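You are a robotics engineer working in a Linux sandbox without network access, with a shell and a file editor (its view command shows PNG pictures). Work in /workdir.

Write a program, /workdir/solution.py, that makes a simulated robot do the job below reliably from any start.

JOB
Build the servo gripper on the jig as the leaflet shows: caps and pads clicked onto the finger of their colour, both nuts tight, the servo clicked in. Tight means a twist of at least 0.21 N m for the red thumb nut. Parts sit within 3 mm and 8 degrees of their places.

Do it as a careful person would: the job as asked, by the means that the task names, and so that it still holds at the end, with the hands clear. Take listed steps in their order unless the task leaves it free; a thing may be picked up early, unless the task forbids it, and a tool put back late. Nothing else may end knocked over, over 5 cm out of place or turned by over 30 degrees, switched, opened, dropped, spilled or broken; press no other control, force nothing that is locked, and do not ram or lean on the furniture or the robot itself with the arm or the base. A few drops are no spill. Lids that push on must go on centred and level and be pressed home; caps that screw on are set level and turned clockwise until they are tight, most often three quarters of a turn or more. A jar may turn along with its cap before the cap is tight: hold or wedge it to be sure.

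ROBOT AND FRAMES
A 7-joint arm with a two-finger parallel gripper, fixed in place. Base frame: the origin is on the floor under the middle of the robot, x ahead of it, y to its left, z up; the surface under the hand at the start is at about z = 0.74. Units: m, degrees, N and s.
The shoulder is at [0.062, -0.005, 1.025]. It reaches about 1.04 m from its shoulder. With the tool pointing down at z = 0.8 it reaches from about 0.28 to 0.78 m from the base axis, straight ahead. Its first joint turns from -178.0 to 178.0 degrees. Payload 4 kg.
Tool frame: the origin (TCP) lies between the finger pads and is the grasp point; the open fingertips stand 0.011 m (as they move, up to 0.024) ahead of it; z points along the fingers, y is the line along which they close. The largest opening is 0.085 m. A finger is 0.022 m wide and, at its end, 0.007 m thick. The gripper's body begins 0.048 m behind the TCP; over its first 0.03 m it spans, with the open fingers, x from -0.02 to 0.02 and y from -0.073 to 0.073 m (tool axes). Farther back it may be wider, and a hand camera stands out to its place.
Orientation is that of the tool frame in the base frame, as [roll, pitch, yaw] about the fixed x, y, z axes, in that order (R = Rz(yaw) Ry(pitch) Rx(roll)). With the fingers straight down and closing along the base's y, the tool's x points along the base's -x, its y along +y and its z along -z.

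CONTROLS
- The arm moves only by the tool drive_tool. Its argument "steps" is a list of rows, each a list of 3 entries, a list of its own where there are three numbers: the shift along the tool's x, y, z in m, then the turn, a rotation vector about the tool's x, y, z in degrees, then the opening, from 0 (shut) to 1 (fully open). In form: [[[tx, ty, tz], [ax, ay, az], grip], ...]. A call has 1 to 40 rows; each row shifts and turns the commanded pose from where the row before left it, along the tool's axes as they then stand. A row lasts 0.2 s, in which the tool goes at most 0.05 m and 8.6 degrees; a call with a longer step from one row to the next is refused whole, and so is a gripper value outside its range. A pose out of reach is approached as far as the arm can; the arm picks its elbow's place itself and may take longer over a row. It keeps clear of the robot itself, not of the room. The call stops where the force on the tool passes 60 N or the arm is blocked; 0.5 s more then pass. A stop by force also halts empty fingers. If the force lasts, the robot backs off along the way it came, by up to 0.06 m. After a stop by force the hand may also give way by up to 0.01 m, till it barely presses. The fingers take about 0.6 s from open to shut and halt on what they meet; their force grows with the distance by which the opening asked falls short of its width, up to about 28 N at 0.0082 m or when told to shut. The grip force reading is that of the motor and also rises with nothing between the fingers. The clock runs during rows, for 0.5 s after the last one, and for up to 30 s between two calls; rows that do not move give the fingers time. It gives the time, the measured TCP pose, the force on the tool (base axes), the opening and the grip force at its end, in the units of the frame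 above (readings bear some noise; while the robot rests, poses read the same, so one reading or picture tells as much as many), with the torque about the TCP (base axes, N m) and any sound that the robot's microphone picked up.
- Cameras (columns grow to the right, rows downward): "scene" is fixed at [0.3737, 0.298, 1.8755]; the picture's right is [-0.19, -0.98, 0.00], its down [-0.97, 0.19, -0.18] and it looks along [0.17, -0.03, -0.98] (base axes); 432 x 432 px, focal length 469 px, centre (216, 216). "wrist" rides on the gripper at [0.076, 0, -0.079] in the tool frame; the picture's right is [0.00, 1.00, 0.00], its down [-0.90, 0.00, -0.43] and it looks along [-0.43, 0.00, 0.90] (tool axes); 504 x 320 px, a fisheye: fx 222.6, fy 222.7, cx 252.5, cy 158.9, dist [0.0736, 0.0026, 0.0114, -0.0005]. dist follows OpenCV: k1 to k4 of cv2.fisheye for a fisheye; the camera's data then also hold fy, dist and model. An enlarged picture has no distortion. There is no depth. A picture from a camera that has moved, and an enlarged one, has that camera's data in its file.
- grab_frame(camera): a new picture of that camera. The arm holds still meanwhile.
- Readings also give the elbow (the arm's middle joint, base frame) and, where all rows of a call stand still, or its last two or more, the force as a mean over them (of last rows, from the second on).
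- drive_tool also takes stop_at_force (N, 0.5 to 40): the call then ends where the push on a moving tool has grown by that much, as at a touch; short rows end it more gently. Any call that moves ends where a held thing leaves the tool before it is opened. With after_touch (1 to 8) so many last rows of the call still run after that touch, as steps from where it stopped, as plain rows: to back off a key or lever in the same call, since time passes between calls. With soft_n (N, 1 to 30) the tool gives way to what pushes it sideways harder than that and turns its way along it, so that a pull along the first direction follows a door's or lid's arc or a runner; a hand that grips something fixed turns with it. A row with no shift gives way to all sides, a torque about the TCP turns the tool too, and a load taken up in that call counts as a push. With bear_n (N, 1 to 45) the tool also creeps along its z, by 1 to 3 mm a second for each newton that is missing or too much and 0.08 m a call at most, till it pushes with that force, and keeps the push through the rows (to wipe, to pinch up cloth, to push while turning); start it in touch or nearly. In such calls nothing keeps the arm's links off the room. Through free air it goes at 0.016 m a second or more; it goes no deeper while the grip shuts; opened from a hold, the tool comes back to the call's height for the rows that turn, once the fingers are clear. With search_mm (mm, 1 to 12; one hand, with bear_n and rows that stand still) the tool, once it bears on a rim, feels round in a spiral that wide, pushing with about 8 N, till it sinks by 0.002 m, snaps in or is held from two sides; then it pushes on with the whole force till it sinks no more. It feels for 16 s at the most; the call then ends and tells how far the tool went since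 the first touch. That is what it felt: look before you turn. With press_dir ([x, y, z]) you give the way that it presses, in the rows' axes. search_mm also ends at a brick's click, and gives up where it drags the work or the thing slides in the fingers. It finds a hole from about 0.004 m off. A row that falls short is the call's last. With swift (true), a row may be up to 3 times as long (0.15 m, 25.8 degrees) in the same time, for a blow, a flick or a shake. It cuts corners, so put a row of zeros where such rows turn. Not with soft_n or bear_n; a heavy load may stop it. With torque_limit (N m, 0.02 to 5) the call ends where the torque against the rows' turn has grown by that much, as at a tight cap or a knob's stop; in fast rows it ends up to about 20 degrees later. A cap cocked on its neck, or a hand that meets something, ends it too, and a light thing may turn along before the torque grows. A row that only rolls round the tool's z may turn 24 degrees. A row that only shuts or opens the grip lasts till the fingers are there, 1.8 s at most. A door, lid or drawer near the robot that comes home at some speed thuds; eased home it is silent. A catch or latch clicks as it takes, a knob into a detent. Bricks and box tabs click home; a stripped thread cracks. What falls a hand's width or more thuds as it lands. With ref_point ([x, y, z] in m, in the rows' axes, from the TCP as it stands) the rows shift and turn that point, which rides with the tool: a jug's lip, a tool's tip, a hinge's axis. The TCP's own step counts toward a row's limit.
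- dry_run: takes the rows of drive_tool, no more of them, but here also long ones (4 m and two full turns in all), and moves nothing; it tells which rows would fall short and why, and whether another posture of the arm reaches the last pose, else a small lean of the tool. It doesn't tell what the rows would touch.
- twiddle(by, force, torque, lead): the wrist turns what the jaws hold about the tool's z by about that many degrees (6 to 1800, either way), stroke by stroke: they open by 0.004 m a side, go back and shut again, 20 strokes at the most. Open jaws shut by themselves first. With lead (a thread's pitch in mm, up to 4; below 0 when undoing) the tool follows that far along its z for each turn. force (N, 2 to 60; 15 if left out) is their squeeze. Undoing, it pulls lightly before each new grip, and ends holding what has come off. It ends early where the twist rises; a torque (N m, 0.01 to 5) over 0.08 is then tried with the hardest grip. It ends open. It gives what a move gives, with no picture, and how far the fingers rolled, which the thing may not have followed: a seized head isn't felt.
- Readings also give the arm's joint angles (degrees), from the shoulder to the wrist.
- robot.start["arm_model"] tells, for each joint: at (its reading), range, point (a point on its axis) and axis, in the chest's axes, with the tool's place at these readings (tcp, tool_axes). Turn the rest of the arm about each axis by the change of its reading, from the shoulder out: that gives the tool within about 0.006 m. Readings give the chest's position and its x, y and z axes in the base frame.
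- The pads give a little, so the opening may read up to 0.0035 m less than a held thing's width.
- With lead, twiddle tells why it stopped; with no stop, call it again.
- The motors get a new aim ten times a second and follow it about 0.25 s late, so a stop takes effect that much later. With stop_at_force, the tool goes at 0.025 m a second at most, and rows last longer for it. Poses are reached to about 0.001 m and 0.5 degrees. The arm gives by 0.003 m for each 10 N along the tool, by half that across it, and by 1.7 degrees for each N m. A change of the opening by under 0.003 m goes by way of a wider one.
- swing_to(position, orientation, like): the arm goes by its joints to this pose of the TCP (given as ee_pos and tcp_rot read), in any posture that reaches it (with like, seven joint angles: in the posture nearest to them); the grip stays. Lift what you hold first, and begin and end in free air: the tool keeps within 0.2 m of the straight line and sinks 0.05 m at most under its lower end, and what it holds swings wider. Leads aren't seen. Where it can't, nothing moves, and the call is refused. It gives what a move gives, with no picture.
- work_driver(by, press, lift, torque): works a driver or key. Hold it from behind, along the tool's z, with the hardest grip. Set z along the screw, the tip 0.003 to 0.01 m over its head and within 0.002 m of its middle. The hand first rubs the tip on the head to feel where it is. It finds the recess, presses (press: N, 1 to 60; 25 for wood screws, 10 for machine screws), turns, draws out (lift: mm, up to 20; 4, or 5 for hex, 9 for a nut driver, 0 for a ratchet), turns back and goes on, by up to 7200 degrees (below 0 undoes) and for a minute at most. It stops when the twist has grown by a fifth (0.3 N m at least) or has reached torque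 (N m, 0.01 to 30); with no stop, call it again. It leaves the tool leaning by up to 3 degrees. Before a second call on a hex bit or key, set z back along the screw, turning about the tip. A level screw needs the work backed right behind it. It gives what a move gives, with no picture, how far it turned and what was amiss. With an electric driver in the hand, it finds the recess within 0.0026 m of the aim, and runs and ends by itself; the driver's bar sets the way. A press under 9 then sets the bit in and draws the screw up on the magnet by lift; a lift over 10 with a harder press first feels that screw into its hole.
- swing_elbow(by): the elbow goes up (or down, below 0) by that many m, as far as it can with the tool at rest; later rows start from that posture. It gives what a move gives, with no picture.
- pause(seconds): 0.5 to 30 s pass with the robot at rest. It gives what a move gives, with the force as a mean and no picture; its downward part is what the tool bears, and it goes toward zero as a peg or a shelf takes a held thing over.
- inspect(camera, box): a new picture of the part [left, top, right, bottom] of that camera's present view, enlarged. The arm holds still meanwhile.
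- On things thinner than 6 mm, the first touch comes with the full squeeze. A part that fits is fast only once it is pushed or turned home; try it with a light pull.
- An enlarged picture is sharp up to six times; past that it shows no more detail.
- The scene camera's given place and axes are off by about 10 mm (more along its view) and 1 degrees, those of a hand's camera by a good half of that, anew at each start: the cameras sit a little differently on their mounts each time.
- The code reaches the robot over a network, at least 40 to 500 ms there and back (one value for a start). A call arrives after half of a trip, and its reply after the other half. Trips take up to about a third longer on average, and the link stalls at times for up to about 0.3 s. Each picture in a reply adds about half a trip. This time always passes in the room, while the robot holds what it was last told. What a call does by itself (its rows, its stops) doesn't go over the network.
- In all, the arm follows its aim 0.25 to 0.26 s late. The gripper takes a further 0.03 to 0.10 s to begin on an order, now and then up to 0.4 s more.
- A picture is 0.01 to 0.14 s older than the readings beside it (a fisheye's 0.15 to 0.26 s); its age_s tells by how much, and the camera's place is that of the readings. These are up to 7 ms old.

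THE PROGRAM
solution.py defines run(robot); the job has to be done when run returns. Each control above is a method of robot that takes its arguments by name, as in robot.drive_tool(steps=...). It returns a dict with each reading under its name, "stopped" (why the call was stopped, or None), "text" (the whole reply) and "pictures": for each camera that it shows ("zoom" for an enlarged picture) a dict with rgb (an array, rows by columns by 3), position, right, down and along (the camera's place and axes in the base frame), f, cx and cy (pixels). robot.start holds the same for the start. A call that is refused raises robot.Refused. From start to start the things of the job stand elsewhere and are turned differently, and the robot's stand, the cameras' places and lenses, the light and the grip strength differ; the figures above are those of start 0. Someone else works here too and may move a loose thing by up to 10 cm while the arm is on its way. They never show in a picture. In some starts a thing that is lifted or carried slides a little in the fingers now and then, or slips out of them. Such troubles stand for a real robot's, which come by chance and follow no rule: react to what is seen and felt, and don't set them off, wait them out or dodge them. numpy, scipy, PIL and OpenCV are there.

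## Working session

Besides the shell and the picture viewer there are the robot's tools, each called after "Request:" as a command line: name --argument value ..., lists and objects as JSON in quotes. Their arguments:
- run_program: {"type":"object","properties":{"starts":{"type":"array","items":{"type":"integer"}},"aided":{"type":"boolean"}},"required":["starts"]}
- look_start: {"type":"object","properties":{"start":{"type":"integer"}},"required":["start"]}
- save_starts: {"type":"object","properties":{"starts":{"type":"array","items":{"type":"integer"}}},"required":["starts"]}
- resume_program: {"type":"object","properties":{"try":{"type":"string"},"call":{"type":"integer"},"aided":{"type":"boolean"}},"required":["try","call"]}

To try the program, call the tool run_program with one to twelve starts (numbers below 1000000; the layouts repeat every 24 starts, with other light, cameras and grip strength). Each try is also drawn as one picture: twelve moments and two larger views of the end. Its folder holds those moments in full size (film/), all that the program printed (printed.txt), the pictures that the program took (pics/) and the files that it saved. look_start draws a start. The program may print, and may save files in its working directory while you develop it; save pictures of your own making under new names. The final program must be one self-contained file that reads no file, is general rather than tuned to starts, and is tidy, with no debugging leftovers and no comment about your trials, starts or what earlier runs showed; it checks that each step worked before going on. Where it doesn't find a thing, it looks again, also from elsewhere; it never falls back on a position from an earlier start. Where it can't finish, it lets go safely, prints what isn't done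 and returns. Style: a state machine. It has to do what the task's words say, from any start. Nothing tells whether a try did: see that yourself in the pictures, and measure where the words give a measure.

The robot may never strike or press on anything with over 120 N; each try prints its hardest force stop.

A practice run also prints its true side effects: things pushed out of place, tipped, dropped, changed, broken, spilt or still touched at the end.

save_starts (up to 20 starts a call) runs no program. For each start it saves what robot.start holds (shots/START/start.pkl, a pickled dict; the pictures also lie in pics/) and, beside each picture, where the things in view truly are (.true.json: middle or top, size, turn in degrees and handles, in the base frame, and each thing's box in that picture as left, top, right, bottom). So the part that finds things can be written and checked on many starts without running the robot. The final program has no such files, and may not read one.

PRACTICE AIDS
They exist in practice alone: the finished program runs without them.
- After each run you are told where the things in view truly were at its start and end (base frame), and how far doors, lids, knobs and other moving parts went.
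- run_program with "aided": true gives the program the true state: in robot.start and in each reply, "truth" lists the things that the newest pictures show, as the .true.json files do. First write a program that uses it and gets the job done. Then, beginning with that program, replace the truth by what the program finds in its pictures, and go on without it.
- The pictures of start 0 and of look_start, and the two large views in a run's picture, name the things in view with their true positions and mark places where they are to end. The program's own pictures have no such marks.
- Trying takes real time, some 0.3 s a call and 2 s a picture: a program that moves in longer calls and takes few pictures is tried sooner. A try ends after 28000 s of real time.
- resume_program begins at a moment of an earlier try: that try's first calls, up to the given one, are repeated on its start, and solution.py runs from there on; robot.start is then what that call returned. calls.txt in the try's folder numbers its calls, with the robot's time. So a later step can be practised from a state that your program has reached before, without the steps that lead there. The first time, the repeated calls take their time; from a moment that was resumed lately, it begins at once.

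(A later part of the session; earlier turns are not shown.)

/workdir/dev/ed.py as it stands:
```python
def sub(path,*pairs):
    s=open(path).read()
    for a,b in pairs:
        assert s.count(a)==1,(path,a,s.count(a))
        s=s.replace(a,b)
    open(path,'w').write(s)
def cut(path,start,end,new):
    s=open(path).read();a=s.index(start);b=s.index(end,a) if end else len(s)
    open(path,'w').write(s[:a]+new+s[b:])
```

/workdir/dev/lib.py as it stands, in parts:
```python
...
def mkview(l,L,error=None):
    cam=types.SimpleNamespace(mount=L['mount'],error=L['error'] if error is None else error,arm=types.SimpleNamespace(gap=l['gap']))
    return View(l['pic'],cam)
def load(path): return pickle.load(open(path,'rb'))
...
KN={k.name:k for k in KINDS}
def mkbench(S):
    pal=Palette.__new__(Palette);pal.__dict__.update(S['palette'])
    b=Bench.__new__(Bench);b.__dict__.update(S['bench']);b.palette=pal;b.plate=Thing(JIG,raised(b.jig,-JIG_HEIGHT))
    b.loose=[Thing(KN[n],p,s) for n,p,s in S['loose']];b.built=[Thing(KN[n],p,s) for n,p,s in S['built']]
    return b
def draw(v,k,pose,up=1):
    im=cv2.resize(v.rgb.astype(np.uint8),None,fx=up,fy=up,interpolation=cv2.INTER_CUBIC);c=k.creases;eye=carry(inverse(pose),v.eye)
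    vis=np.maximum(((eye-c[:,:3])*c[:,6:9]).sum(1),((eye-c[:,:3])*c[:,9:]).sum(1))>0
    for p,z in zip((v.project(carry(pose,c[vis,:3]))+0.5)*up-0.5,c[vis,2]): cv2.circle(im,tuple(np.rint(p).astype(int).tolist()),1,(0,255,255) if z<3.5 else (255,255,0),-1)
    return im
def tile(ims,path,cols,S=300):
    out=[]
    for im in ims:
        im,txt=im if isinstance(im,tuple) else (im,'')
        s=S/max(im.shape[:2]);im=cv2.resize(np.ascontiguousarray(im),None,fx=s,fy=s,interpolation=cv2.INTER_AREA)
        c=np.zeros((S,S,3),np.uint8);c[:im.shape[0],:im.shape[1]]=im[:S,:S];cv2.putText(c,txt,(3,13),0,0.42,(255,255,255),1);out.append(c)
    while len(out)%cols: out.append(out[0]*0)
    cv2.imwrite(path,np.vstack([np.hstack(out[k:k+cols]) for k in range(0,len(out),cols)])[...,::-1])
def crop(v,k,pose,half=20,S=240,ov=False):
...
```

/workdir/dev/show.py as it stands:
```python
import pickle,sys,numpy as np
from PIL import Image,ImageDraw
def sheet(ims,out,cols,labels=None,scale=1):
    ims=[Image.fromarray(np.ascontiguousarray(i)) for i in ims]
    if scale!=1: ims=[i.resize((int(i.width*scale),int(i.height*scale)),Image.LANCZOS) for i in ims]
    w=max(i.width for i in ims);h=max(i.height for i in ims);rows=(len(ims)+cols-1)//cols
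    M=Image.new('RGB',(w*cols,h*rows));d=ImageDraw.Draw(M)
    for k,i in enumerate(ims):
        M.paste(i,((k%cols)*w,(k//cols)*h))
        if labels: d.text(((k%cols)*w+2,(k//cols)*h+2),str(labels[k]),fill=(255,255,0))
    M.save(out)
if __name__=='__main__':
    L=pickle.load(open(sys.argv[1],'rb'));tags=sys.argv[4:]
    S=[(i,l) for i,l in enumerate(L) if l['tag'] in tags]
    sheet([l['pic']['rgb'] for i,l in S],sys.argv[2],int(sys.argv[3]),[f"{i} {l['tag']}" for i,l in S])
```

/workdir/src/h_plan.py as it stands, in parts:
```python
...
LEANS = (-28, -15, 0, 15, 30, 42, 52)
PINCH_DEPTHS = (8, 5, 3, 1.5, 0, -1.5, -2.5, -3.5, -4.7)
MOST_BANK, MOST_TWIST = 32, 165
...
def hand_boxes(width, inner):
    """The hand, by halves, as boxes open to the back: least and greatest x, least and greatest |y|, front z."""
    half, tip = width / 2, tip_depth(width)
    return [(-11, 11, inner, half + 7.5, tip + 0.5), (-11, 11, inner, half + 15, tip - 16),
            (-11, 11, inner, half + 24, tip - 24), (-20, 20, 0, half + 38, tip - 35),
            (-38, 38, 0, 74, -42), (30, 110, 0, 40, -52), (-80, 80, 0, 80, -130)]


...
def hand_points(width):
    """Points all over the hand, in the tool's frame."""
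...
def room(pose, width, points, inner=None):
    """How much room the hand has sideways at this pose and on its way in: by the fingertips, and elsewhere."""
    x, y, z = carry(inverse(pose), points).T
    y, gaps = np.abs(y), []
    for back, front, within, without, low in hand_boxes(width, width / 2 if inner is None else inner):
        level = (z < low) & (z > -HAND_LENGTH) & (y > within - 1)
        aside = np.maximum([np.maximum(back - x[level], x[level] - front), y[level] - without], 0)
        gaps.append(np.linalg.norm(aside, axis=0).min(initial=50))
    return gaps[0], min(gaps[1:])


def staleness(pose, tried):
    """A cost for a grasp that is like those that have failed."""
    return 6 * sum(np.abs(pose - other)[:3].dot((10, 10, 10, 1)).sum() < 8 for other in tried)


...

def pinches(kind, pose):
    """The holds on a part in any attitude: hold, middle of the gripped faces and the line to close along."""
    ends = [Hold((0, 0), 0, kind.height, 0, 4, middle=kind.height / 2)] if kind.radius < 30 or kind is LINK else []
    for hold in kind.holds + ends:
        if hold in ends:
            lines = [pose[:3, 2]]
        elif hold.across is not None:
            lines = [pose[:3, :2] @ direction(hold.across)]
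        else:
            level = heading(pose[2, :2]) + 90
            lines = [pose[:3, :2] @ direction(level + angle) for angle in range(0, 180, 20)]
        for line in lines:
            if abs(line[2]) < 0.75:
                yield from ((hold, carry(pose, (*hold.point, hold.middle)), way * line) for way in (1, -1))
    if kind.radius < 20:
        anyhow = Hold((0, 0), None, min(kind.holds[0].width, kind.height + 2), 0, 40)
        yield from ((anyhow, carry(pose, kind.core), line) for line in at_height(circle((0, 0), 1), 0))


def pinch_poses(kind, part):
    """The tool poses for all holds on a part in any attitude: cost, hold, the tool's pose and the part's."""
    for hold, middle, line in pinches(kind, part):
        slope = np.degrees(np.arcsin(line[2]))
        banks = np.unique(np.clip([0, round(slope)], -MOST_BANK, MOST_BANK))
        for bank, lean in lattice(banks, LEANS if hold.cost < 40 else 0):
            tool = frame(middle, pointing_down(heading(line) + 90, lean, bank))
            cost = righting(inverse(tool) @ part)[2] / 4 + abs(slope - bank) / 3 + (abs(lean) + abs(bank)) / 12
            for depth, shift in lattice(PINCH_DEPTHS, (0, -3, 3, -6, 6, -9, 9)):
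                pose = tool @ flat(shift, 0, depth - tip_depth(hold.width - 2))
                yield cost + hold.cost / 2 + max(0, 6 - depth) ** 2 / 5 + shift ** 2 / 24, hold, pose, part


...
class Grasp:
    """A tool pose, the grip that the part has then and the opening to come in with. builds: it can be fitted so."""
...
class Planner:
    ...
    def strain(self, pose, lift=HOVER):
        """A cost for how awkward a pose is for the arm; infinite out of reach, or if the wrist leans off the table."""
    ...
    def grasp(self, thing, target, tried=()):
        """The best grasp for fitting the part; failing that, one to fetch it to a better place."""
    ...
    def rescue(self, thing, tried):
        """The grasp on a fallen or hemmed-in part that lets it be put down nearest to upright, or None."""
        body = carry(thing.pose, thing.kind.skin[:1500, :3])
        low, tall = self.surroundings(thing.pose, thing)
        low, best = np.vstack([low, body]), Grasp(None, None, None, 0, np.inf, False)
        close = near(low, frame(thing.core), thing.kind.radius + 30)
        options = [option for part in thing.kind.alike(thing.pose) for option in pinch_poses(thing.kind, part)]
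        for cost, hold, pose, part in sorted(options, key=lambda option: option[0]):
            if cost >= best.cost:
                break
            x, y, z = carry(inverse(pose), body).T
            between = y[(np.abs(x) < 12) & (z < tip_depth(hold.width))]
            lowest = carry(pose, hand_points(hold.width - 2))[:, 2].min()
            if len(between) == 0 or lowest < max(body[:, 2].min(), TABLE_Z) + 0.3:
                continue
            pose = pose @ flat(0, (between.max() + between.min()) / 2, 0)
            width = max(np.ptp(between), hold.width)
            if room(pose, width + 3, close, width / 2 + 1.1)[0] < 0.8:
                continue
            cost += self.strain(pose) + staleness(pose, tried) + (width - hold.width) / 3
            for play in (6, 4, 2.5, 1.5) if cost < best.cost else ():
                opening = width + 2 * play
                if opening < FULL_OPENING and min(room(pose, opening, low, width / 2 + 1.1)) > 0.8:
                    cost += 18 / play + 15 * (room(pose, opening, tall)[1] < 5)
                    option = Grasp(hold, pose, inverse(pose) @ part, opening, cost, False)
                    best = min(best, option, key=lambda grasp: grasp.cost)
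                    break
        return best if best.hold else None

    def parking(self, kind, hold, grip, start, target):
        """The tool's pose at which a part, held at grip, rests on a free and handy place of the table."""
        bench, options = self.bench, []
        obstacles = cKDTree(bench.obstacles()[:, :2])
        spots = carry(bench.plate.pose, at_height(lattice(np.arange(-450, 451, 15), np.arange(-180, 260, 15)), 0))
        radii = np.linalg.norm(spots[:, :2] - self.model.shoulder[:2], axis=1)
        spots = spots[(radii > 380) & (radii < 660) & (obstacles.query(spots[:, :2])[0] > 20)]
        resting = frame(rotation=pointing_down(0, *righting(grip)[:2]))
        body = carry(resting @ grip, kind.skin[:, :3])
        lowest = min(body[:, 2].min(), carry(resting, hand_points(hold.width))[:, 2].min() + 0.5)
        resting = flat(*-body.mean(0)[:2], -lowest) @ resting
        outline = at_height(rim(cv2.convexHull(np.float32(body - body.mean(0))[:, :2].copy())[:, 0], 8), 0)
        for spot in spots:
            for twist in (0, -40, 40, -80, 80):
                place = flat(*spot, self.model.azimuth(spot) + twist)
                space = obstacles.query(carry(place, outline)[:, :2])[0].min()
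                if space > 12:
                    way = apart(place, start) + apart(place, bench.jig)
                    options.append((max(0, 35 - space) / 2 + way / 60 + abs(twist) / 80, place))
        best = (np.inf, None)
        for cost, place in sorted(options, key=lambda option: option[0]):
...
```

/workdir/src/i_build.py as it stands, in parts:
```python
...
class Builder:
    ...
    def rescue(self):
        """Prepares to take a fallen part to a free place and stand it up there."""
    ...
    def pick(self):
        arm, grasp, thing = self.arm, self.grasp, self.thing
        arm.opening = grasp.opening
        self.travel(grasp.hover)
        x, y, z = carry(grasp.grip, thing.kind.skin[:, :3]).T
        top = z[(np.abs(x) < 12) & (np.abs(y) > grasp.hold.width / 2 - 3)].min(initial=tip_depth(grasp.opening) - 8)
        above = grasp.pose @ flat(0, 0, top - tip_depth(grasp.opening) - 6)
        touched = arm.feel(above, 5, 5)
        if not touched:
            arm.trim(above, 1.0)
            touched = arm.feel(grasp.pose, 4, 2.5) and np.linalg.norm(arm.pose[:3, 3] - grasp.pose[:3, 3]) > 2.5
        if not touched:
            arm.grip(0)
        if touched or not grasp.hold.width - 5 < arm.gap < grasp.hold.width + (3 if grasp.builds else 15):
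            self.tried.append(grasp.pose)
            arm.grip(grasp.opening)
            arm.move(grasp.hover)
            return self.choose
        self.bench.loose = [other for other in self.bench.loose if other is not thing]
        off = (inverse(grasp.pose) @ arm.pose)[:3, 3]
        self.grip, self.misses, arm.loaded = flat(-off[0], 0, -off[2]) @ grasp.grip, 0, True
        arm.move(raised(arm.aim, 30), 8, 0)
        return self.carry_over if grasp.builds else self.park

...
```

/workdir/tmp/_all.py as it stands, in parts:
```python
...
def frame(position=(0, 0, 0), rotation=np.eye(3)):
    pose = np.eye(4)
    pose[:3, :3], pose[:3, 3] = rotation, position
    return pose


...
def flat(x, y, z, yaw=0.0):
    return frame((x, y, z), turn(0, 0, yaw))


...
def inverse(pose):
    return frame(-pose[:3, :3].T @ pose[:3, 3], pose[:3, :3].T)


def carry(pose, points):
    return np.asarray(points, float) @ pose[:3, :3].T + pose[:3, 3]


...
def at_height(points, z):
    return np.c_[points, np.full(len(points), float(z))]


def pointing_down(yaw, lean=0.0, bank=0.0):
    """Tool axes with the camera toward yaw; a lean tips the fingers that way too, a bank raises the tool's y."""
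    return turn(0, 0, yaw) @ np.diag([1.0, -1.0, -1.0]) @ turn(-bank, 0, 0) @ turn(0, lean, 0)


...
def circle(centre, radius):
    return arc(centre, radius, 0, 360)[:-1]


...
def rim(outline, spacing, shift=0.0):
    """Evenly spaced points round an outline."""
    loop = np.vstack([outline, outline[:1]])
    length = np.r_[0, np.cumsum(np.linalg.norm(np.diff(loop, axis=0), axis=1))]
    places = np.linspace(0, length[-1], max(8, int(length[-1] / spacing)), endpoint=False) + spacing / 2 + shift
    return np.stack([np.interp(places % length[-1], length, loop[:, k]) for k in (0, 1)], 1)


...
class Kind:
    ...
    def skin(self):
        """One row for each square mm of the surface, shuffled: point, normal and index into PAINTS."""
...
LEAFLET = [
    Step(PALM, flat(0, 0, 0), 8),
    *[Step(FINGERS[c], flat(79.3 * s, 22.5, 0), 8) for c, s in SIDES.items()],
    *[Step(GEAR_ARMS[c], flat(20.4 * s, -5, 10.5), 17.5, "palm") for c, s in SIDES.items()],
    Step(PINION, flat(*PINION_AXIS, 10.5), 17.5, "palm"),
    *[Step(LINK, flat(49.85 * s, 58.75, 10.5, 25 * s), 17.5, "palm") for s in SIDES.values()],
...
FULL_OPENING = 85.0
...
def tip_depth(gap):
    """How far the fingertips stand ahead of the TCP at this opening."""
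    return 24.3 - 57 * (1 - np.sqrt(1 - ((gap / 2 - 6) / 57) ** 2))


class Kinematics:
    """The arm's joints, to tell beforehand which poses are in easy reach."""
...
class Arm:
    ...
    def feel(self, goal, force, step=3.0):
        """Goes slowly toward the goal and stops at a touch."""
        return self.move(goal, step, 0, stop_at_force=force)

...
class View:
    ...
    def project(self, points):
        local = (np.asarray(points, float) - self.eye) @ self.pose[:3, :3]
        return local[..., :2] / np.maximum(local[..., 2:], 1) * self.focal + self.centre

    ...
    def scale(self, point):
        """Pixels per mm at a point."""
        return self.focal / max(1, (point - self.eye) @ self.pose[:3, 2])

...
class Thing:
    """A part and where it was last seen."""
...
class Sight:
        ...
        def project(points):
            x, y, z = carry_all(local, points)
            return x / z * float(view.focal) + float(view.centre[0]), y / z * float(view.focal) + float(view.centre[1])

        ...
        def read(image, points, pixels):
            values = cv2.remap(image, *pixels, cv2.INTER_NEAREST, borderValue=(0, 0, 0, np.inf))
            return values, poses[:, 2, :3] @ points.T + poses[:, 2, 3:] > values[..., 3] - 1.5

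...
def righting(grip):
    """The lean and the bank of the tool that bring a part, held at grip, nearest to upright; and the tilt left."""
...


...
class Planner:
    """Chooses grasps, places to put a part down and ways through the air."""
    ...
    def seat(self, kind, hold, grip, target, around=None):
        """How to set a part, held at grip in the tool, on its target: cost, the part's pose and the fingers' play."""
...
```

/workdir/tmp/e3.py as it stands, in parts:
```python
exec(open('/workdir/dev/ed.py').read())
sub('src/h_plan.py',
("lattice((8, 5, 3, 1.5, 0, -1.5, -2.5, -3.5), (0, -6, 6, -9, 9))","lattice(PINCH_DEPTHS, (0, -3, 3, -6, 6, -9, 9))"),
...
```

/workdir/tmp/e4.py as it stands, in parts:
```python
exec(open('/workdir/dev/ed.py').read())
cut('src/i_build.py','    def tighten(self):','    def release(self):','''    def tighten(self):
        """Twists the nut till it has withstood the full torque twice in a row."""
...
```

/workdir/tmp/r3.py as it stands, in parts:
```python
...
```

```bash
cd /workdir; grep -n "fit[0-9]* pic" runs/018_start33/detail.txt | sed -n 12,16p; cat > tmp/r4.py <<'E'
exec(open('/workdir/dev/lib.py').read())
L=load(f'/workdir/runs/018_start33/log.pkl');ims=[]
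for i in (11,12,13):
    f=L['fits'][i];S=f['snap'];b=mkbench(S)
    m=Kinematics.__new__(Kinematics);m.__dict__.update(S['model']);P=Planner(m,b);k=KN[f['kind']]
    g=P.rescue(Thing(k,f['pose']),f['tried']);J=inverse(b.jig)
    print(i,g.hold,round(g.cost,1),g.opening,'core in tool',carry(g.grip,k.core).round(1),'tip',tip_depth(g.opening))
    for s in (1,-1):
        c=[(x,s*y,tip_depth(g.opening)) for x in (-11,11) for y in (g.opening/2,g.opening/2+7)];print(carry(J@g.pose,c).round(1).tolist())
    v=mkview(L['log'][f['pics'][0]],L);im=draw(v,k,f['pose'])
    for s in (1,-1):
        for dz,col in ((0,(255,0,0)),(-7,(0,255,0))):
            c=[(x,s*y,tip_depth(g.opening)+dz) for x,y in ((-11,g.opening/2),(11,g.opening/2),(11,g.opening/2+7),(-11,g.opening/2+7))]
            cv2.polylines(im,[np.rint(v.project(carry(g.pose,c))).astype(np.int32)],True,col,1)
    ims.append(im)
tile(ims,'/workdir/tmp/a.png',3,500)
E
python3 tmp/r4.py
```

```text
428:    fit11 pic67 orange cap score 1.22 tilt 0 at 40 89 7 spot 41 90 8
445:    fit12 pic70 orange cap score 1.22 tilt 0 at 40 90 7 spot 40 89 7
462:    fit13 pic73 orange cap score 1.24 tilt 0 at 40 90 7 spot 40 90 7
480:    fit14 pic76 orange cap score 1.21 tilt 0 at 40 89 7 spot 40 90 7
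497:    fit15 pic79 orange cap score 1.27 tilt 0 at 40 90 7 spot 40 89 7
11 Hold(point=(0, 0), across=None, width=16, height=2.5, cost=0.0, builds=True, middle=6) 17.9 28 core in tool [ 5.8  0.  24.9] tip 23.735804238089845
[[31.1, 70.2, 12.1], [34.0, 63.8, 12.1], [50.5, 78.9, 6.4], [53.4, 72.6, 6.4]]
[[19.6, 95.7, 12.1], [16.7, 102.1, 12.1], [39.0, 104.5, 6.4], [36.1, 110.8, 6.4]]
12 Hold(point=(0, 0), across=None, width=16, height=2.5, cost=0.0, builds=True, middle=6) 19.2 28 core in tool [-5.8  0.  24.9] tip 23.735804238089845
[[37.7, 104.7, 6.4], [34.3, 110.8, 6.4], [19.1, 94.4, 12.1], [15.7, 100.5, 12.1]]
[[51.2, 80.1, 6.4], [54.6, 74.0, 6.4], [32.6, 69.9, 12.1], [36.0, 63.7, 12.1]]
13 Hold(point=(0, 0), across=None, width=16, height=2.5, cost=0.0, builds=True, middle=6) 19.6 28 core in tool [ 0.2  0.  25.9] tip 23.735804238089845
[[35.5, 72.0, 6.1], [38.5, 65.7, 6.1], [54.7, 81.1, 11.8], [57.7, 74.8, 11.8]]
[[23.5, 97.3, 6.1], [20.5, 103.6, 6.1], [42.7, 106.4, 11.8], [39.7, 112.7, 11.8]]
```

View /workdir/tmp/a.png

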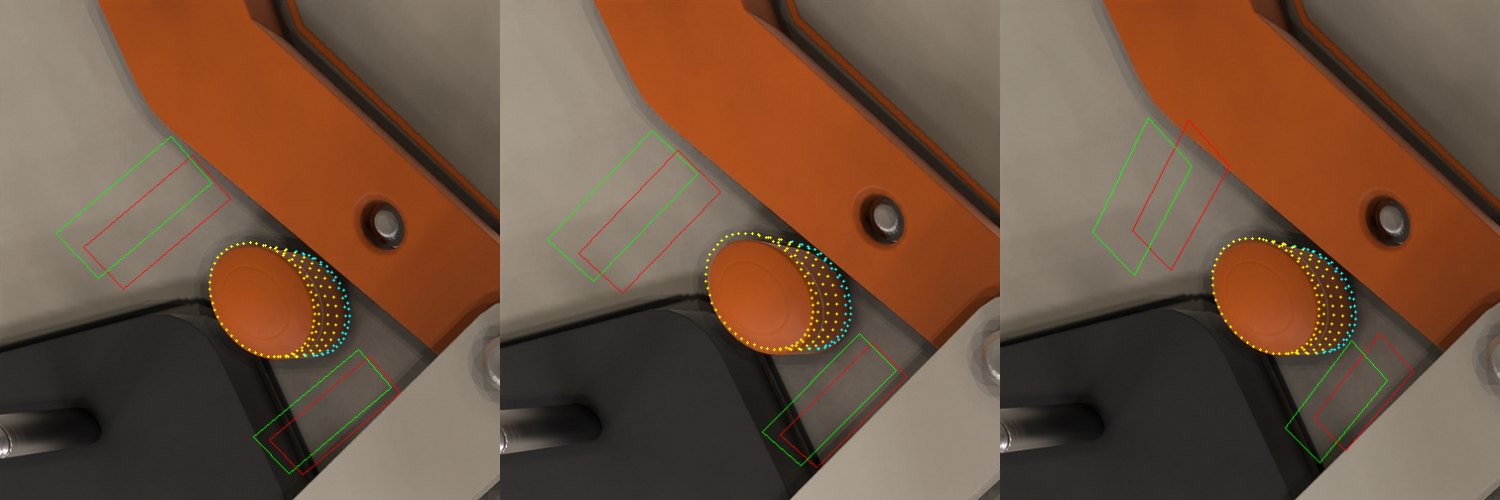

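```bash
cd /workdir; cat > tmp/r5.py <<'E'
exec(open('/workdir/dev/lib.py').read())
L=load(f'/workdir/runs/018_start33/log.pkl');ims=[]
al=[l for l in L['log'] if l['tag']=='align']
for l in (al[3],al[-1],[l for l in L['log'] if l['tag']=='approach'][0]):
    v=mkview(l,L);half=v.gap/2;tip=tip_depth(v.gap)
    c=carry(v.tool,(11,half+5,tip-14));p=v.project(c);r=26*v.scale(c);S=520
    M=np.array([[S/2/r,0,S/2-p[0]*S/2/r],[0,S/2/r,S/2-p[1]*S/2/r]])
    im=cv2.warpAffine((255*(v.rgb/255)**0.5).astype(np.uint8),M,(S,S),flags=cv2.INTER_CUBIC)
    for y in (0,7,10,15):
        for z in range(0,40,4):
            q=v.project(carry(v.tool,(11,half+y,tip-z)))@M[:,:2].T+M[:,2];cv2.circle(im,tuple(np.rint(q).astype(int).tolist()),2,(255,255,0) if z%16 else (255,0,0),-1)
    ims.append((im,f'gap {v.gap:.0f}'))
tile(ims,'/workdir/tmp/a.png',3,520)
E
python3 tmp/r5.py
```

```text
(no output)
```

View /workdir/tmp/a.png

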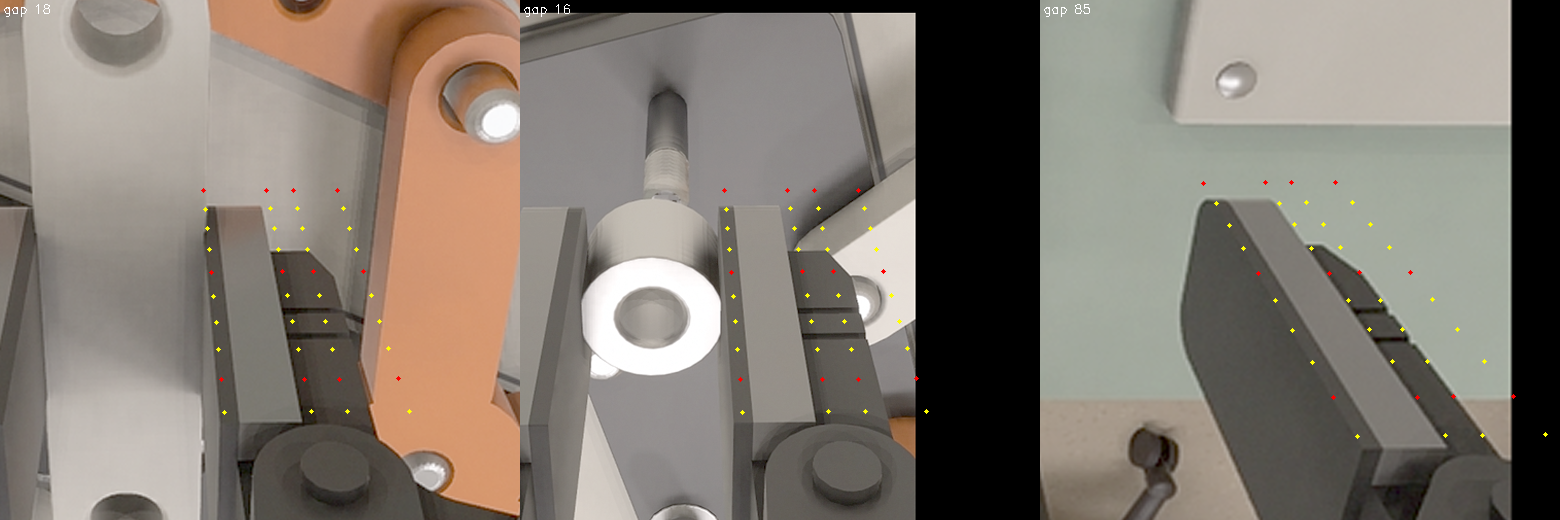

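```bash
cd /workdir/runs; awk '/^== 17 /,/^== 18 /' 018_start32/detail.txt | grep -v "pause\|choose\|examine\|rescue$\|unwind" | sed 's/aim\[[^]]*\]//; s/Tz [-0-9.]* //' | cut -c1-110 | grep -v "g85" | sed -n 28,100p
```

```text
   #283 631s d13 F[0.2 -0.1 0.1] g16.0 at[513 343 807]  q7 -7 
   #284 633s d1 F[-0.4 0.9 0.3] g30.0 at[513 343 807]  q7 -7 
    FORCED DROP at 44 86 tilt 50
  lost
   #285 634s d1 F[0.8 0.4 0.4] g30.0 at[513 343 807]  q7 -7 
   #286 635s d3 F[-0.3 -0.2 -0.1] g30.0 at[513 342 858]  q7 -5 
  look_round
    suspects pic47 ['37 72 9 s1.19', '36 71 25 s1.11', '78 51 25 s0.14', '62 18 28 s0.09', '45 133 17 s0.08']
    fit4 pic50 orange cap score 1.36 tilt 180 at 36 72 7 spot 37 72 9
  pick builds=False cost 55.1 lean 0 twist -135 open 28 hold [0 0]
   #299 679s d23 F[-0.5 1.2 0.8] g28.8 rel[0.1 -0.1 -75.4 -0.3 0.1 -0.2]  q7 -115 
   #300 683s d13 F[-0.3 0.1 0.0] g28.8 rel[0.1 0.6 -13.7 -0.3 0.1 -0.2]  q7 -113 
   #301 685s d6 F[0.4 -0.2 1.0] g28.8 rel[-0.3 -0.2 -0.1 -0.3 0.1 -0.2]  q7 -113 
   #302 686s d1 F[-0.5 -0.2 0.6] g16.2 rel[-0.3 -0.2 -0.3 -0.3 0.1 -0.2]  q7 -113 
   #303 688s d4 F[-0.1 0.2 -0.3] g16.2 rel[-0.0 -0.5 -30.2 -0.2 0.1 -0.2]  q7 -114 
  park
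   #304 695s d29 F[0.5 0.1 -0.7] g16.2 at[517 180 794]  q7 -15 
   #305 697s d6 F[0.2 0.4 0.3] g16.2 at[517 180 768]  q7 -12 
   #306 699s d4 F[0.7 0.5 0.7] g16.2 at[516 181 764]  q7 -12 STOP4
   #307 701s d1 F[0.3 -0.4 -0.2] g29.9 at[516 181 764]  q7 -12 
   #308 703s d5 F[-0.5 -0.1 -0.2] g29.9 at[490 128 810]  q7 -11 
   #309 706s d14 F[0.0 -0.4 0.3] g29.9 at[362 259 1040]  q7 -100 
   #310 721s swing_to F[-0.8 0.6 -0.7] g29.9 at[363 261 1040]  q7 -0 
    fit5 pic53 orange cap score 1.56 tilt 180 at 150 -13 -1 spot 150 -15 6
  pick builds=False cost 32.2 lean 28 twist -6 open 28 hold [0 0]
   #320 747s d9 F[0.7 -0.1 0.1] g29.0 rel[-0.1 0.7 -74.4 0.2 -0.2 0.1]  q7 -3 
   #321 751s d12 F[0.4 -0.5 0.1] g29.0 rel[-0.1 -0.1 -18.3 0.2 -0.2 0.1]  q7 -3 
   #322 753s d8 F[-0.5 -0.3 -0.1] g29.0 rel[0.4 0.0 0.1 0.2 -0.2 0.1]  q7 -3 
   #323 755s d1 F[-0.1 0.2 0.2] g16.0 rel[0.4 0.2 0.3 0.2 -0.2 0.1]  q7 -3 
   #324 757s d4 F[-0.2 -0.3 -0.3] g16.0 rel[-14.0 0.3 -26.7 0.2 -0.1 0.1]  q7 -3 
  park
   #325 762s d19 F[-0.2 -0.1 0.1] g16.0 at[522 188 793]  q7 52 
   #326 764s d6 F[0.9 0.0 -0.2] g16.0 at[522 188 766]  q7 54 
   #327 766s d4 F[-0.1 0.8 1.4] g16.0 at[521 188 764]  q7 54 STOP4
   #328 767s d1 F[0.4 0.8 -1.3] g30.3 at[521 188 764]  q7 54 
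   #329 769s d5 F[-0.2 -0.3 0.4] g30.3 at[495 134 810]  q7 54 
   #330 773s d14 F[1.0 -0.8 0.9] g30.3 at[362 262 1039]  q7 25 
   #331 777s swing_to F[0.6 0.5 0.6] g30.3 at[363 261 1040]  q7 -0 
    fit6 pic56 orange cap score 1.17 tilt 90 at 147 -21 -0 spot 150 -15 8
  pick builds=False cost 10.0 lean 28 twist 30 open 28 hold [0 0]
   #341 803s d10 F[0.7 -0.5 -0.4] g27.9 rel[-0.5 0.4 -75.6 0.0 0.1 0.2]  q7 21 
   #342 806s d12 F[-0.3 -0.4 -0.7] g27.9 rel[0.0 -0.1 -18.6 0.0 -0.0 0.2]  q7 20 
   #343 809s d8 F[0.2 -0.7 -0.5] g27.9 rel[-0.1 -0.1 -0.4 0.0 0.1 0.2]  q7 20 
   #344 810s d1 F[-0.3 0.2 -0.7] g16.1 rel[-0.1 0.0 -0.4 0.0 0.1 0.2]  q7 20 
   #345 812s d4 F[0.8 -0.1 0.7] g16.1 rel[-14.5 -0.3 -27.3 0.0 0.1 0.2]  q7 20 
  park
   #346 817s d18 F[-0.5 -0.4 -0.3] g16.1 at[521 188 794]  q7 64 
   #347 820s d6 F[-0.5 0.2 0.5] g16.1 at[521 188 768]  q7 66 
   #348 822s d4 F[1.0 0.7 0.8] g16.1 at[521 187 764]  q7 66 STOP4
   #349 823s d1 F[-0.1 -0.2 -0.2] g29.7 at[521 188 764]  q7 66 
   #350 825s d5 F[-0.2 -0.1 -0.5] g29.7 at[495 135 810]  q7 65 
   #351 829s d14 F[0.3 -0.1 -0.3] g29.7 at[363 261 1040]  q7 28 
   #352 832s swing_to F[-0.4 0.7 -0.1] g29.7 at[363 261 1040]  q7 -0 
    fit7 pic59 orange cap score 1.21 tilt 90 at 153 -28 -0 spot 150 -15 9
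  pick builds=False cost 12.0 lean 28 twist -145 open 28 hold [0 0]
   #362 863s d25 F[-0.6 -0.3 0.3] g27.6 rel[-0.2 -0.1 -75.1 -0.3 0.1 -0.0]  q7 -63 
   #363 867s d12 F[0.5 0.5 0.3] g27.6 rel[-0.7 0.3 -18.9 -0.3 0.1 -0.0]  q7 -52 
   #364 869s d8 F[0.0 0.5 0.1] g27.6 rel[-0.4 -0.2 -0.2 -0.3 0.1 -0.0]  q7 -48 
   #365 871s d1 F[0.0 -0.3 0.1] g15.8 rel[-0.3 -0.2 -0.3 -0.3 0.1 -0.0]  q7 -48 
   #366 872s d4 F[-0.4 0.8 -0.4] g15.8 rel[-13.9 0.2 -26.7 -0.3 0.1 -0.0]  q7 -58 
  park
   #367 881s d34 F[0.4 1.0 0.7] g15.8 at[510 177 794]  q7 -6 
   #368 883s d6 F[0.3 0.7 0.4] g15.8 at[510 177 768]  q7 -3 
   #369 885s d4 F[0.5 -0.3 1.3] g15.8 at[510 177 764]  q7 -2 STOP4
   #370 887s d1 F[0.8 -0.2 -1.2] g29.8 at[510 177 764]  q7 -2 
   #371 889s d5 F[-0.7 -0.9 0.2] g29.8 at[483 124 810]  q7 -6 
   #372 893s d14 F[-0.5 -0.7 0.8] g29.8 at[362 262 1040]  q7 -118 
   #373 914s swing_to F[1.1 -0.4 -0.3] g29.8 at[363 261 1040]  q7 -0 
    fit8 pic62 orange cap score 1.25 tilt 90 at 158 -45 -0 spot 150 -30 9
  pick builds=False cost 11.7 lean 28 twist -130 open 28 hold [0 0]
   #383 945s d23 F[0.7 0.0 0.2] g28.6 rel[-1.0 1.2 -74.7 -0.0 0.0 -0.0]  q7 -56 
   #384 948s d12 F[0.4 -0.5 0.1] g28.6 rel[-0.4 0.2 -18.5 -0.0 0.0 -0.0]  q7 -49 
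   #385 951s d8 F[0.2 0.8 -0.3] g28.6 rel[-0.1 0.7 0.4 -0.0 0.0 -0.0]  q7 -46 
```

```bash
cd /workdir; cat > tmp/r6.py <<'E'
exec(open('/workdir/dev/lib.py').read())
L=load(f'/workdir/runs/018_start32/log.pkl');ims=[]
for i in (6,7,8,9,10,14):
    f=L['fits'][i];S=f['snap'];b=mkbench(S);k=KN[f['kind']]
    m=Kinematics.__new__(Kinematics);m.__dict__.update(S['model']);P=Planner(m,b)
    g=P.rescue(Thing(k,f['pose']),f['tried']);print(i,'axis',f['pose'][:3,2].round(2),'righting',np.round(righting(g.grip)),'core',carry(g.grip,k.core).round(1))
    for p in f['pics']: ims.append((crop(mkview(L['log'][p],L),k,f['pose'],16,250,p==f['pics'][0]),f"f{i} {f['score']:.2f}"))
tile(ims,'/workdir/tmp/a.png',6,250)
E
python3 tmp/r6.py
```

```text
6 axis [0.58 0.81 0.  ] righting [52.  0. 10.] core [ 6.8 -0.  18.9]
7 axis [-0.54 -0.84 -0.  ] righting [52. -0. 10.] core [ 6.8 -0.  18.9]
8 axis [-0.32 -0.95 -0.  ] righting [52. -0. 10.] core [ 6.8 -0.  18.9]
9 axis [-0.26 -0.97 -0.  ] righting [52.  0. 10.] core [ 6.8  0.  18.9]
10 axis [-0.32 -0.95 -0.  ] righting [52. -0. 10.] core [ 6.8 -0.  18.9]
14 axis [-0.49 -0.87  0.  ] righting [52. -0. 10.] core [ 6.8 -0.  18.9]
```

View /workdir/tmp/a.png

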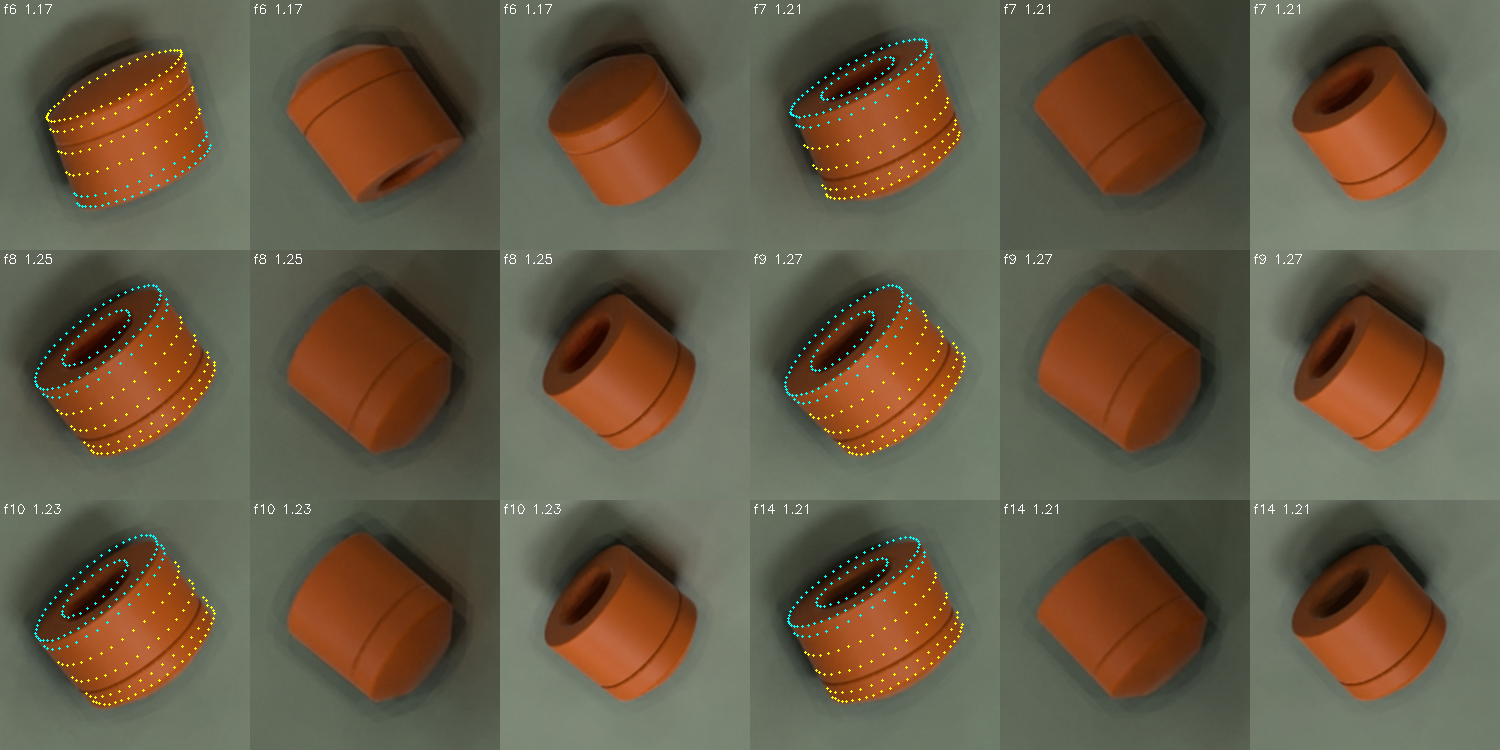

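```bash
cd /workdir; cat > tmp/e5.py <<'E'
exec(open('/workdir/dev/ed.py').read())
sub('src/h_plan.py',
('''    return [(-11, 11, inner, half + 7.5, tip + 0.5), (-11, 11, inner, half + 15, tip - 16),
            (-11, 11, inner, half + 24, tip - 24), (-20, 20, 0, half + 38, tip - 35),
            (-38, 38, 0, 74, -42), (30, 110, 0, 40, -52), (-80, 80, 0, 80, -130)]
''','''    return [(-11, 11, inner, half + 7.3, tip + 0.3), (-8, 8, inner, half + 13.5, tip - 6.5),
            (-11, 11, inner, half + 15, tip - 16), (-11, 11, inner, half + 24, tip - 24),
            (-20, 20, 0, half + 38, tip - 35), (-38, 38, 0, 74, -42), (30, 110, 0, 40, -52), (-80, 80, 0, 80, -130)]
'''),
("    return gaps[0], min(gaps[1:])","    return min(gaps[:2]), min(gaps[2:])"),
('''def pinches(kind, pose):''','''def set_down(kind, hold, grip):
    """The tool's pose that sets a held part nearest to upright on the origin, and how far the part falls from there."""
    tool = frame(rotation=pointing_down(0, *righting(grip)[:2]))
    body = carry(tool @ grip, kind.skin[:1500, :3])
    lowest = min(body[:, 2].min(), carry(tool, hand_points(hold.width))[:, 2].min() + 0.5)
    return flat(*-body.mean(0)[:2], -lowest) @ tool, body[:, 2].min() - lowest


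def pinches(kind, pose):'''),
('''        resting = frame(rotation=pointing_down(0, *righting(grip)[:2]))
        body = carry(resting @ grip, kind.skin[:, :3])
        lowest = min(body[:, 2].min(), carry(resting, hand_points(hold.width))[:, 2].min() + 0.5)
        resting = flat(*-body.mean(0)[:2], -lowest) @ resting
        outline = at_height(rim(cv2.convexHull(np.float32(body - body.mean(0))[:, :2].copy())[:, 0], 8), 0)
''','''        resting = set_down(kind, hold, grip)[0]
        shadow = carry(resting @ grip, kind.skin[:, :3])[:, :2].astype(np.float32)
        outline = at_height(rim(cv2.convexHull(shadow)[:, 0], 8), 0)
'''),
("PINCH_DEPTHS = (8, 5, 3, 1.5, 0, -1.5, -2.5, -3.5, -4.7)","PINCH_DEPTHS = (8, 5, 3.5, 2.3, 1, 0, -1.5, -2.5, -3.5, -4.7)"))
cut('src/h_plan.py','            if room(pose, width + 3, close','    def parking(','''            play = min(6.0, room(pose, width, close, width / 2 + 1.1)[0] / 2, (FULL_OPENING - width) / 2)
            if play < 0.8:
                continue
            opening, grip = width + 2 * play, inverse(pose) @ part
            cost += self.strain(pose) + staleness(pose, tried) + (width - hold.width) / 3 + 25 / play
            if cost < best.cost and min(room(pose, opening, low, width / 2 + 1.1)) > 0.7:
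                cost += set_down(thing.kind, hold, grip)[1] + 15 * (room(pose, opening, tall)[1] < 5)
                best = min(best, Grasp(hold, pose, grip, opening, cost, False), key=lambda grasp: grasp.cost)
        return best if best.hold else None

''')
sub('src/i_build.py',
('''            touched = arm.feel(grasp.pose, 4, 2.5) and np.linalg.norm(arm.pose[:3, 3] - grasp.pose[:3, 3]) > 2.5
''','''            shallow = carry(grasp.grip, thing.kind.core)[2] > tip_depth(grasp.opening) + 1
            touched = arm.feel(grasp.pose @ flat(0, 0, 2.5 * shallow), 4, 2.5)
            touched = touched and (inverse(grasp.pose) @ arm.pose)[2, 3] < -2.5
'''))
E
python3 tmp/e5.py; (python3 tmp/r3.py spacer 0 30 > tmp/o1.txt &  python3 tmp/r3.py "orange cap" 1 30 > tmp/o2.txt; wait); cat tmp/o1.txt tmp/o2.txt | sed 's/np.float64//' | awk '{ y=($1=="spacer")?$3:$4; if (y<98) print}'; python3 tmp/r6.py
```

```text
spacer 59 34 0 None
spacer 36 90 90 (16, (40.8), 19, 15, [3.2, 0.0, 1.5])
spacer 56 40 90 (14, (86.3), 16, 0, [3.0, 0.1, 2.5])
spacer 43 84 0 (16, (31.8), 23, 0, [-6.0, 0.1, 4.5])
spacer 35 91 180 (16, (28.2), 20, 15, [-8.9, -0.0, 1.3])
spacer 42 30 180 (14, (65.8), 18, 0, [-0.0, -0.1, 4.7])
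spacer 38 73 180 (16, (41.9), 19, 0, [-9.1, 0.0, 4.5])
spacer 51 36 0 (14, (72.0), 18, 0, [0.0, 0.0, 4.7])
spacer 44 29 90 (14, (75.3), 18, 0, [-3.0, 0.1, 2.5])
spacer 45 31 90 None
spacer 38 95 180 (16, (25.9), 22, 15, [-2.9, -0.1, 2.3])
spacer 49 37 180 (14, (80.6), 18, 0, [3.0, -0.1, 4.7])
spacer 58 38 90 (14, (91.0), 19, 0, [0.0, -0.4, 2.5])
spacer 39 78 90 (14, (58.4), 24, 0, [-9.0, -0.2, 2.5])
spacer 50 36 90 None
spacer 47 36 180 (14, (61.2), 18, 0, [3.0, 0.0, -2.3])
spacer 40 88 90 (16, (51.0), 18, 0, [-8.8, -0.1, 2.5])
spacer 45 78 90 (16, (49.0), 24, 0, [-8.8, -0.1, 2.5])
spacer 45 83 90 (12, (39.4), 22, 0, [-9.0, 0.1, 2.5])
0.9 316.860470533371
orange cap 53 39 90 None
orange cap 42 33 90 (15.8, (84.1), 18, 0, [-3.0, -0.1, 4.7])
orange cap 38 78 0 (16, (47.0), 18, 0, [-3.0, 0.0, 3.8])
orange cap 53 38 0 None
orange cap 47 78 90 (16, (59.2), 21, 0, [-9.9, -0.0, 2.5])
orange cap 37 95 90 (16, (32.7), 22, 15, [-5.1, 0.0, 0.2])
orange cap 42 89 180 (16, (55.5), 22, 0, [-3.0, 0.0, 3.4])
orange cap 49 35 90 None
orange cap 49 34 90 None
orange cap 42 83 180 (16, (59.5), 21, 0, [3.0, 0.0, 3.4])
orange cap 39 81 90 (15.8, (71.6), 21, 0, [-9.0, 0.3, 4.7])
orange cap 41 27 90 None
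orange cap 52 41 90 None
orange cap 58 44 90 None
orange cap 41 28 180 None
orange cap 45 76 90 (16, (55.5), 20, 0, [-8.1, 0.0, 2.5])
orange cap 46 28 0 None
orange cap 46 30 180 None
orange cap 55 40 180 (15.8, (109.1), 18, 0, [3.0, -0.0, 3.5])
orange cap 44 33 90 None
orange cap 39 33 180 (15.8, (97.3), 18, 0, [-3.0, -0.0, 3.5])
orange cap 44 28 0 (15.8, (63.8), 18, 0, [-3.0, 0.0, 4.7])
orange cap 50 37 90 None
orange cap 39 75 90 (13.8, (54.0), 17, 15, [-9.0, 0.1, 3.5])
0.6 196.58338713645935
6 axis [0.58 0.81 0.  ] righting [52.  0. 38.] core [-2.1 -0.  19.3]
7 axis [-0.54 -0.84 -0.  ] righting [52. -0. 23.] core [-2.1 -0.  20.6]
8 axis [-0.32 -0.95 -0.  ] righting [52. -0. 23.] core [-2.1 -0.  20.6]
9 axis [-0.26 -0.97 -0.  ] righting [52.  0. 38.] core [-2.1  0.  19.3]
10 axis [-0.32 -0.95 -0.  ] righting [52. -0. 38.] core [-2.1 -0.  19.3]
14 axis [-0.49 -0.87  0.  ] righting [52. -0. 23.] core [-2.1 -0.  20.6]
```

```bash
cd /workdir; cat > tmp/e6.py <<'E'
exec(open('/workdir/dev/ed.py').read())
cut('src/h_plan.py','            play = min(6.0, room(pose, width, close','    def parking(','''            inner, grip = width / 2 + 1.1, inverse(pose) @ part
            if room(pose, width + 3, close, inner)[0] < 0.8:
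                continue
            tight, opening = min((20 / np.clip(room(pose, width + 2 * play, close, inner)[0], 0.01, play) + 5 / play,
                                  width + 2 * play) for play in (6, 4, 2.5, 1.5))
            cost += self.strain(pose) + staleness(pose, tried) + (width - hold.width) / 3 + tight
            if cost < best.cost and opening < FULL_OPENING and min(room(pose, opening, low, inner)) > 0.7:
                cost += set_down(thing.kind, hold, grip)[1] + 15 * (room(pose, opening, tall)[1] < 5)
                best = min(best, Grasp(hold, pose, grip, opening, cost, False), key=lambda grasp: grasp.cost)
        return best if best.hold else None

''')
sub('src/h_plan.py',("cost = righting(inverse(tool) @ part)[2] / 4 + abs","cost = righting(inverse(tool) @ part)[2] / 3 + abs"))
E
python3 tmp/e6.py; (python3 tmp/r3.py spacer 0 30 > tmp/o1.txt &  python3 tmp/r3.py "orange cap" 1 30 > tmp/o2.txt; wait); cat tmp/o1.txt tmp/o2.txt | sed 's/np.float64//' | awk '{ y=($1=="spacer")?$3:$4; if (y<50) print}'; python3 tmp/r6.py
```

```text
spacer 59 34 0 (14, (77.1), 28, 0, [-3.0, -0.0, 4.7])
spacer 56 40 90 (14, (79.1), 26, 0, [3.0, 0.1, 2.5])
spacer 42 30 180 (16, (57.2), 21, 0, [0.0, -0.1, 4.5])
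spacer 51 36 0 (14, (56.1), 28, 0, [0.0, 0.0, 4.7])
spacer 44 29 90 (14, (67.7), 21, 0, [-3.0, 0.1, 2.5])
spacer 45 31 90 (14, (71.3), 31, 0, [-3.0, -0.2, 2.5])
spacer 49 37 180 (14, (68.7), 28, 0, [3.0, -0.1, 4.7])
spacer 58 38 90 (14, (82.0), 29, 0, [0.0, -0.4, 2.5])
spacer 50 36 90 (14, (75.8), 27, 0, [-0.0, -0.1, 2.5])
spacer 47 36 180 (14, (67.1), 19, 0, [3.0, 0.0, -2.3])
1.0 339.11119270324707
orange cap 53 39 90 (15.8, (87.1), 28, 0, [3.0, -0.4, 4.7])
orange cap 42 33 90 (15.8, (89.6), 21, 0, [-3.0, -0.1, 4.7])
orange cap 53 38 0 (16, (55.5), 28, 0, [3.0, 0.0, 3.8])
orange cap 49 35 90 (15.8, (85.5), 28, 0, [0.0, -0.4, 4.7])
orange cap 49 34 90 None
orange cap 41 27 90 None
orange cap 52 41 90 (16, (73.6), 19, 0, [-5.1, 0.0, 2.5])
orange cap 58 44 90 None
orange cap 41 28 180 (16, (77.0), 21, 0, [3.0, -0.0, 3.4])
orange cap 46 28 0 (15.8, (65.5), 28, 0, [-6.0, 0.0, 4.7])
orange cap 46 30 180 (16, (88.6), 19, 0, [3.0, 0.0, 3.4])
orange cap 55 40 180 (15.8, (106.7), 28, 0, [3.0, -0.0, 3.5])
orange cap 44 33 90 (15.8, (80.7), 28, 0, [0.0, -0.3, 4.7])
orange cap 39 33 180 (15.8, (101.1), 19, 0, [-3.0, -0.0, 3.5])
orange cap 44 28 0 (16, (59.9), 21, 0, [-3.0, 0.0, 3.8])
orange cap 50 37 90 (15.8, (88.7), 28, 0, [-3.0, -0.4, 4.7])
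0.9 214.32604360580444
6 axis [0.58 0.81 0.  ] righting [52.  0. 23.] core [-2.1 -0.  21.8]
7 axis [-0.54 -0.84 -0.  ] righting [52. -0. 23.] core [-2.1 -0.  20.6]
8 axis [-0.32 -0.95 -0.  ] righting [52. -0. 23.] core [-2.1 -0.  20.6]
9 axis [-0.26 -0.97 -0.  ] righting [52.  0. 10.] core [ 0.8  0.  21.6]
10 axis [-0.32 -0.95 -0.  ] righting [52. -0. 10.] core [ 0.8 -0.  21.6]
14 axis [-0.49 -0.87  0.  ] righting [52. -0. 23.] core [-2.1 -0.  20.6]
```

```bash
cd /workdir; cat > tmp/r7.py <<'E'
exec(open('/workdir/dev/lib.py').read())
import os
new=hand_boxes;newroom=room
def oldboxes(width,inner):
    b=new(width,inner);return [b[0],b[0]]+b[2:]
for r in sys.argv[1:]:
    out=[]
    for n in range(20):
        p=f'/workdir/runs/{r}/snap{n}.pkl'
        if not os.path.exists(p): continue
        S=load(p);b=mkbench(S);m=Kinematics.__new__(Kinematics);m.__dict__.update(S['model']);P=Planner(m,b)
        st=LEAFLET[n]
        if st.on not in S['frames']: continue
        tg=S['frames'][st.on]@st.place;res=[]
        for hand_boxes in (oldboxes,new):
            hand_points.cache_clear()
            gs=[P.grasp(t,tg) for t in b.loose if t.kind is st.kind];gs=[g for g in gs if g]
            if not gs: res.append(None);continue
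            g=min(gs,key=lambda g:g.cost);c,_,play=P.seat(st.kind,g.hold,g.grip,tg)
            res.append((g.builds,round(float(g.cost)),round(float(g.opening-g.hold.width)/2,1),round(float(c)),round(float(play),1)))
        if res[0]!=res[1]: out.append(f'{n}:{res[0]}->{res[1]}')
    print(r,'\n   '.join(out),flush=True)
E
(python3 tmp/r7.py 015_start24 015_start25 015_start28 015_start29 014_start8 > tmp/o1.txt & python3 tmp/r7.py 015_start30 015_start31 014_start9 014_start10 014_start11 > tmp/o2.txt; wait); cat tmp/o1.txt tmp/o2.txt
```

```text
015_start30 Traceback (most recent call last):
  File "/workdir/tmp/r7.py", line 20, in <module>
    res.append((g.builds,round(float(g.cost)),round(float(g.opening-g.hold.width)/2,1),round(float(c)),round(float(play),1)))
                                                                                       ~~~~~^^^^^^^^^^
OverflowError: cannot convert float infinity to integer
Traceback (most recent call last):
  File "/workdir/tmp/r7.py", line 20, in <module>
    res.append((g.builds,round(float(g.cost)),round(float(g.opening-g.hold.width)/2,1),round(float(c)),round(float(play),1)))
                                                                                       ~~~~~^^^^^^^^^^
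OverflowError: cannot convert float infinity to integer
```

```bash
cd /workdir; sed -i 's/round(float(c)),/round(min(999,float(c))) if g.builds else 0,/' tmp/r7.py; (python3 tmp/r7.py 015_start24 015_start25 015_start28 015_start29 014_start8 > tmp/o1.txt & python3 tmp/r7.py 015_start30 015_start31 014_start9 014_start10 014_start11 > tmp/o2.txt; wait); cat tmp/o1.txt tmp/o2.txt | sed 's/True/T/g; s/False/F/g; s/, / /g'
```

```text
015_start24 
015_start25 
015_start28 
015_start29 
014_start8 
015_start30 
015_start31 
014_start9 
014_start10 
014_start11 
```

```bash
cd /workdir; sed 's/if res\[0\]!=res\[1\]: /if 1: /' tmp/r7.py > tmp/r8.py; python3 tmp/r8.py 015_start24 | sed 's/True/T/g; s/False/F/g; s/, / /g; s/->.*//' | tr -d '\n'; grep -n "def hand_hulls" -A8 src/d_cam.py | head -3
```

```text
015_start24 0:(T 4 5.0 0 5.0)   1:(F 29 12.9 0 5.0)   2:(T 1 5.0 0 5.0)   3:(F 23 5.0 0 3.2)   4:(T 2 5.0 1 5.0)   5:(T 0 5.0 0 5.0)   6:(T 3 5.0 1 5.0)   7:(F 40 19.7 0 3.4)   8:(T 0 5.0 0 5.0)   9:(T 5 5.0 0 5.0)   10:(T 0 5.0 0 5.0)   11:(F 21 5.0 0 5.0)   12:(T 0 5.0 0 5.0)   13:(T 0 5.0 0 5.0)   14:(T 0 5.0 0 5.0)   15:(T 1 5.0 0 5.0)   16:(T 3 5.0 0 5.0)   17:(T 0 5.0 0 5.0)   18:(T 0 5.0 0 5.0)   19:(T 3 5.0 0 5.0)9:def hand_hulls(gap):
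10-    """Convex point sets, in the tool's frame, that enclose the fingers and the hand's body."""
11-    tip, half = tip_depth(gap), gap / 2
```

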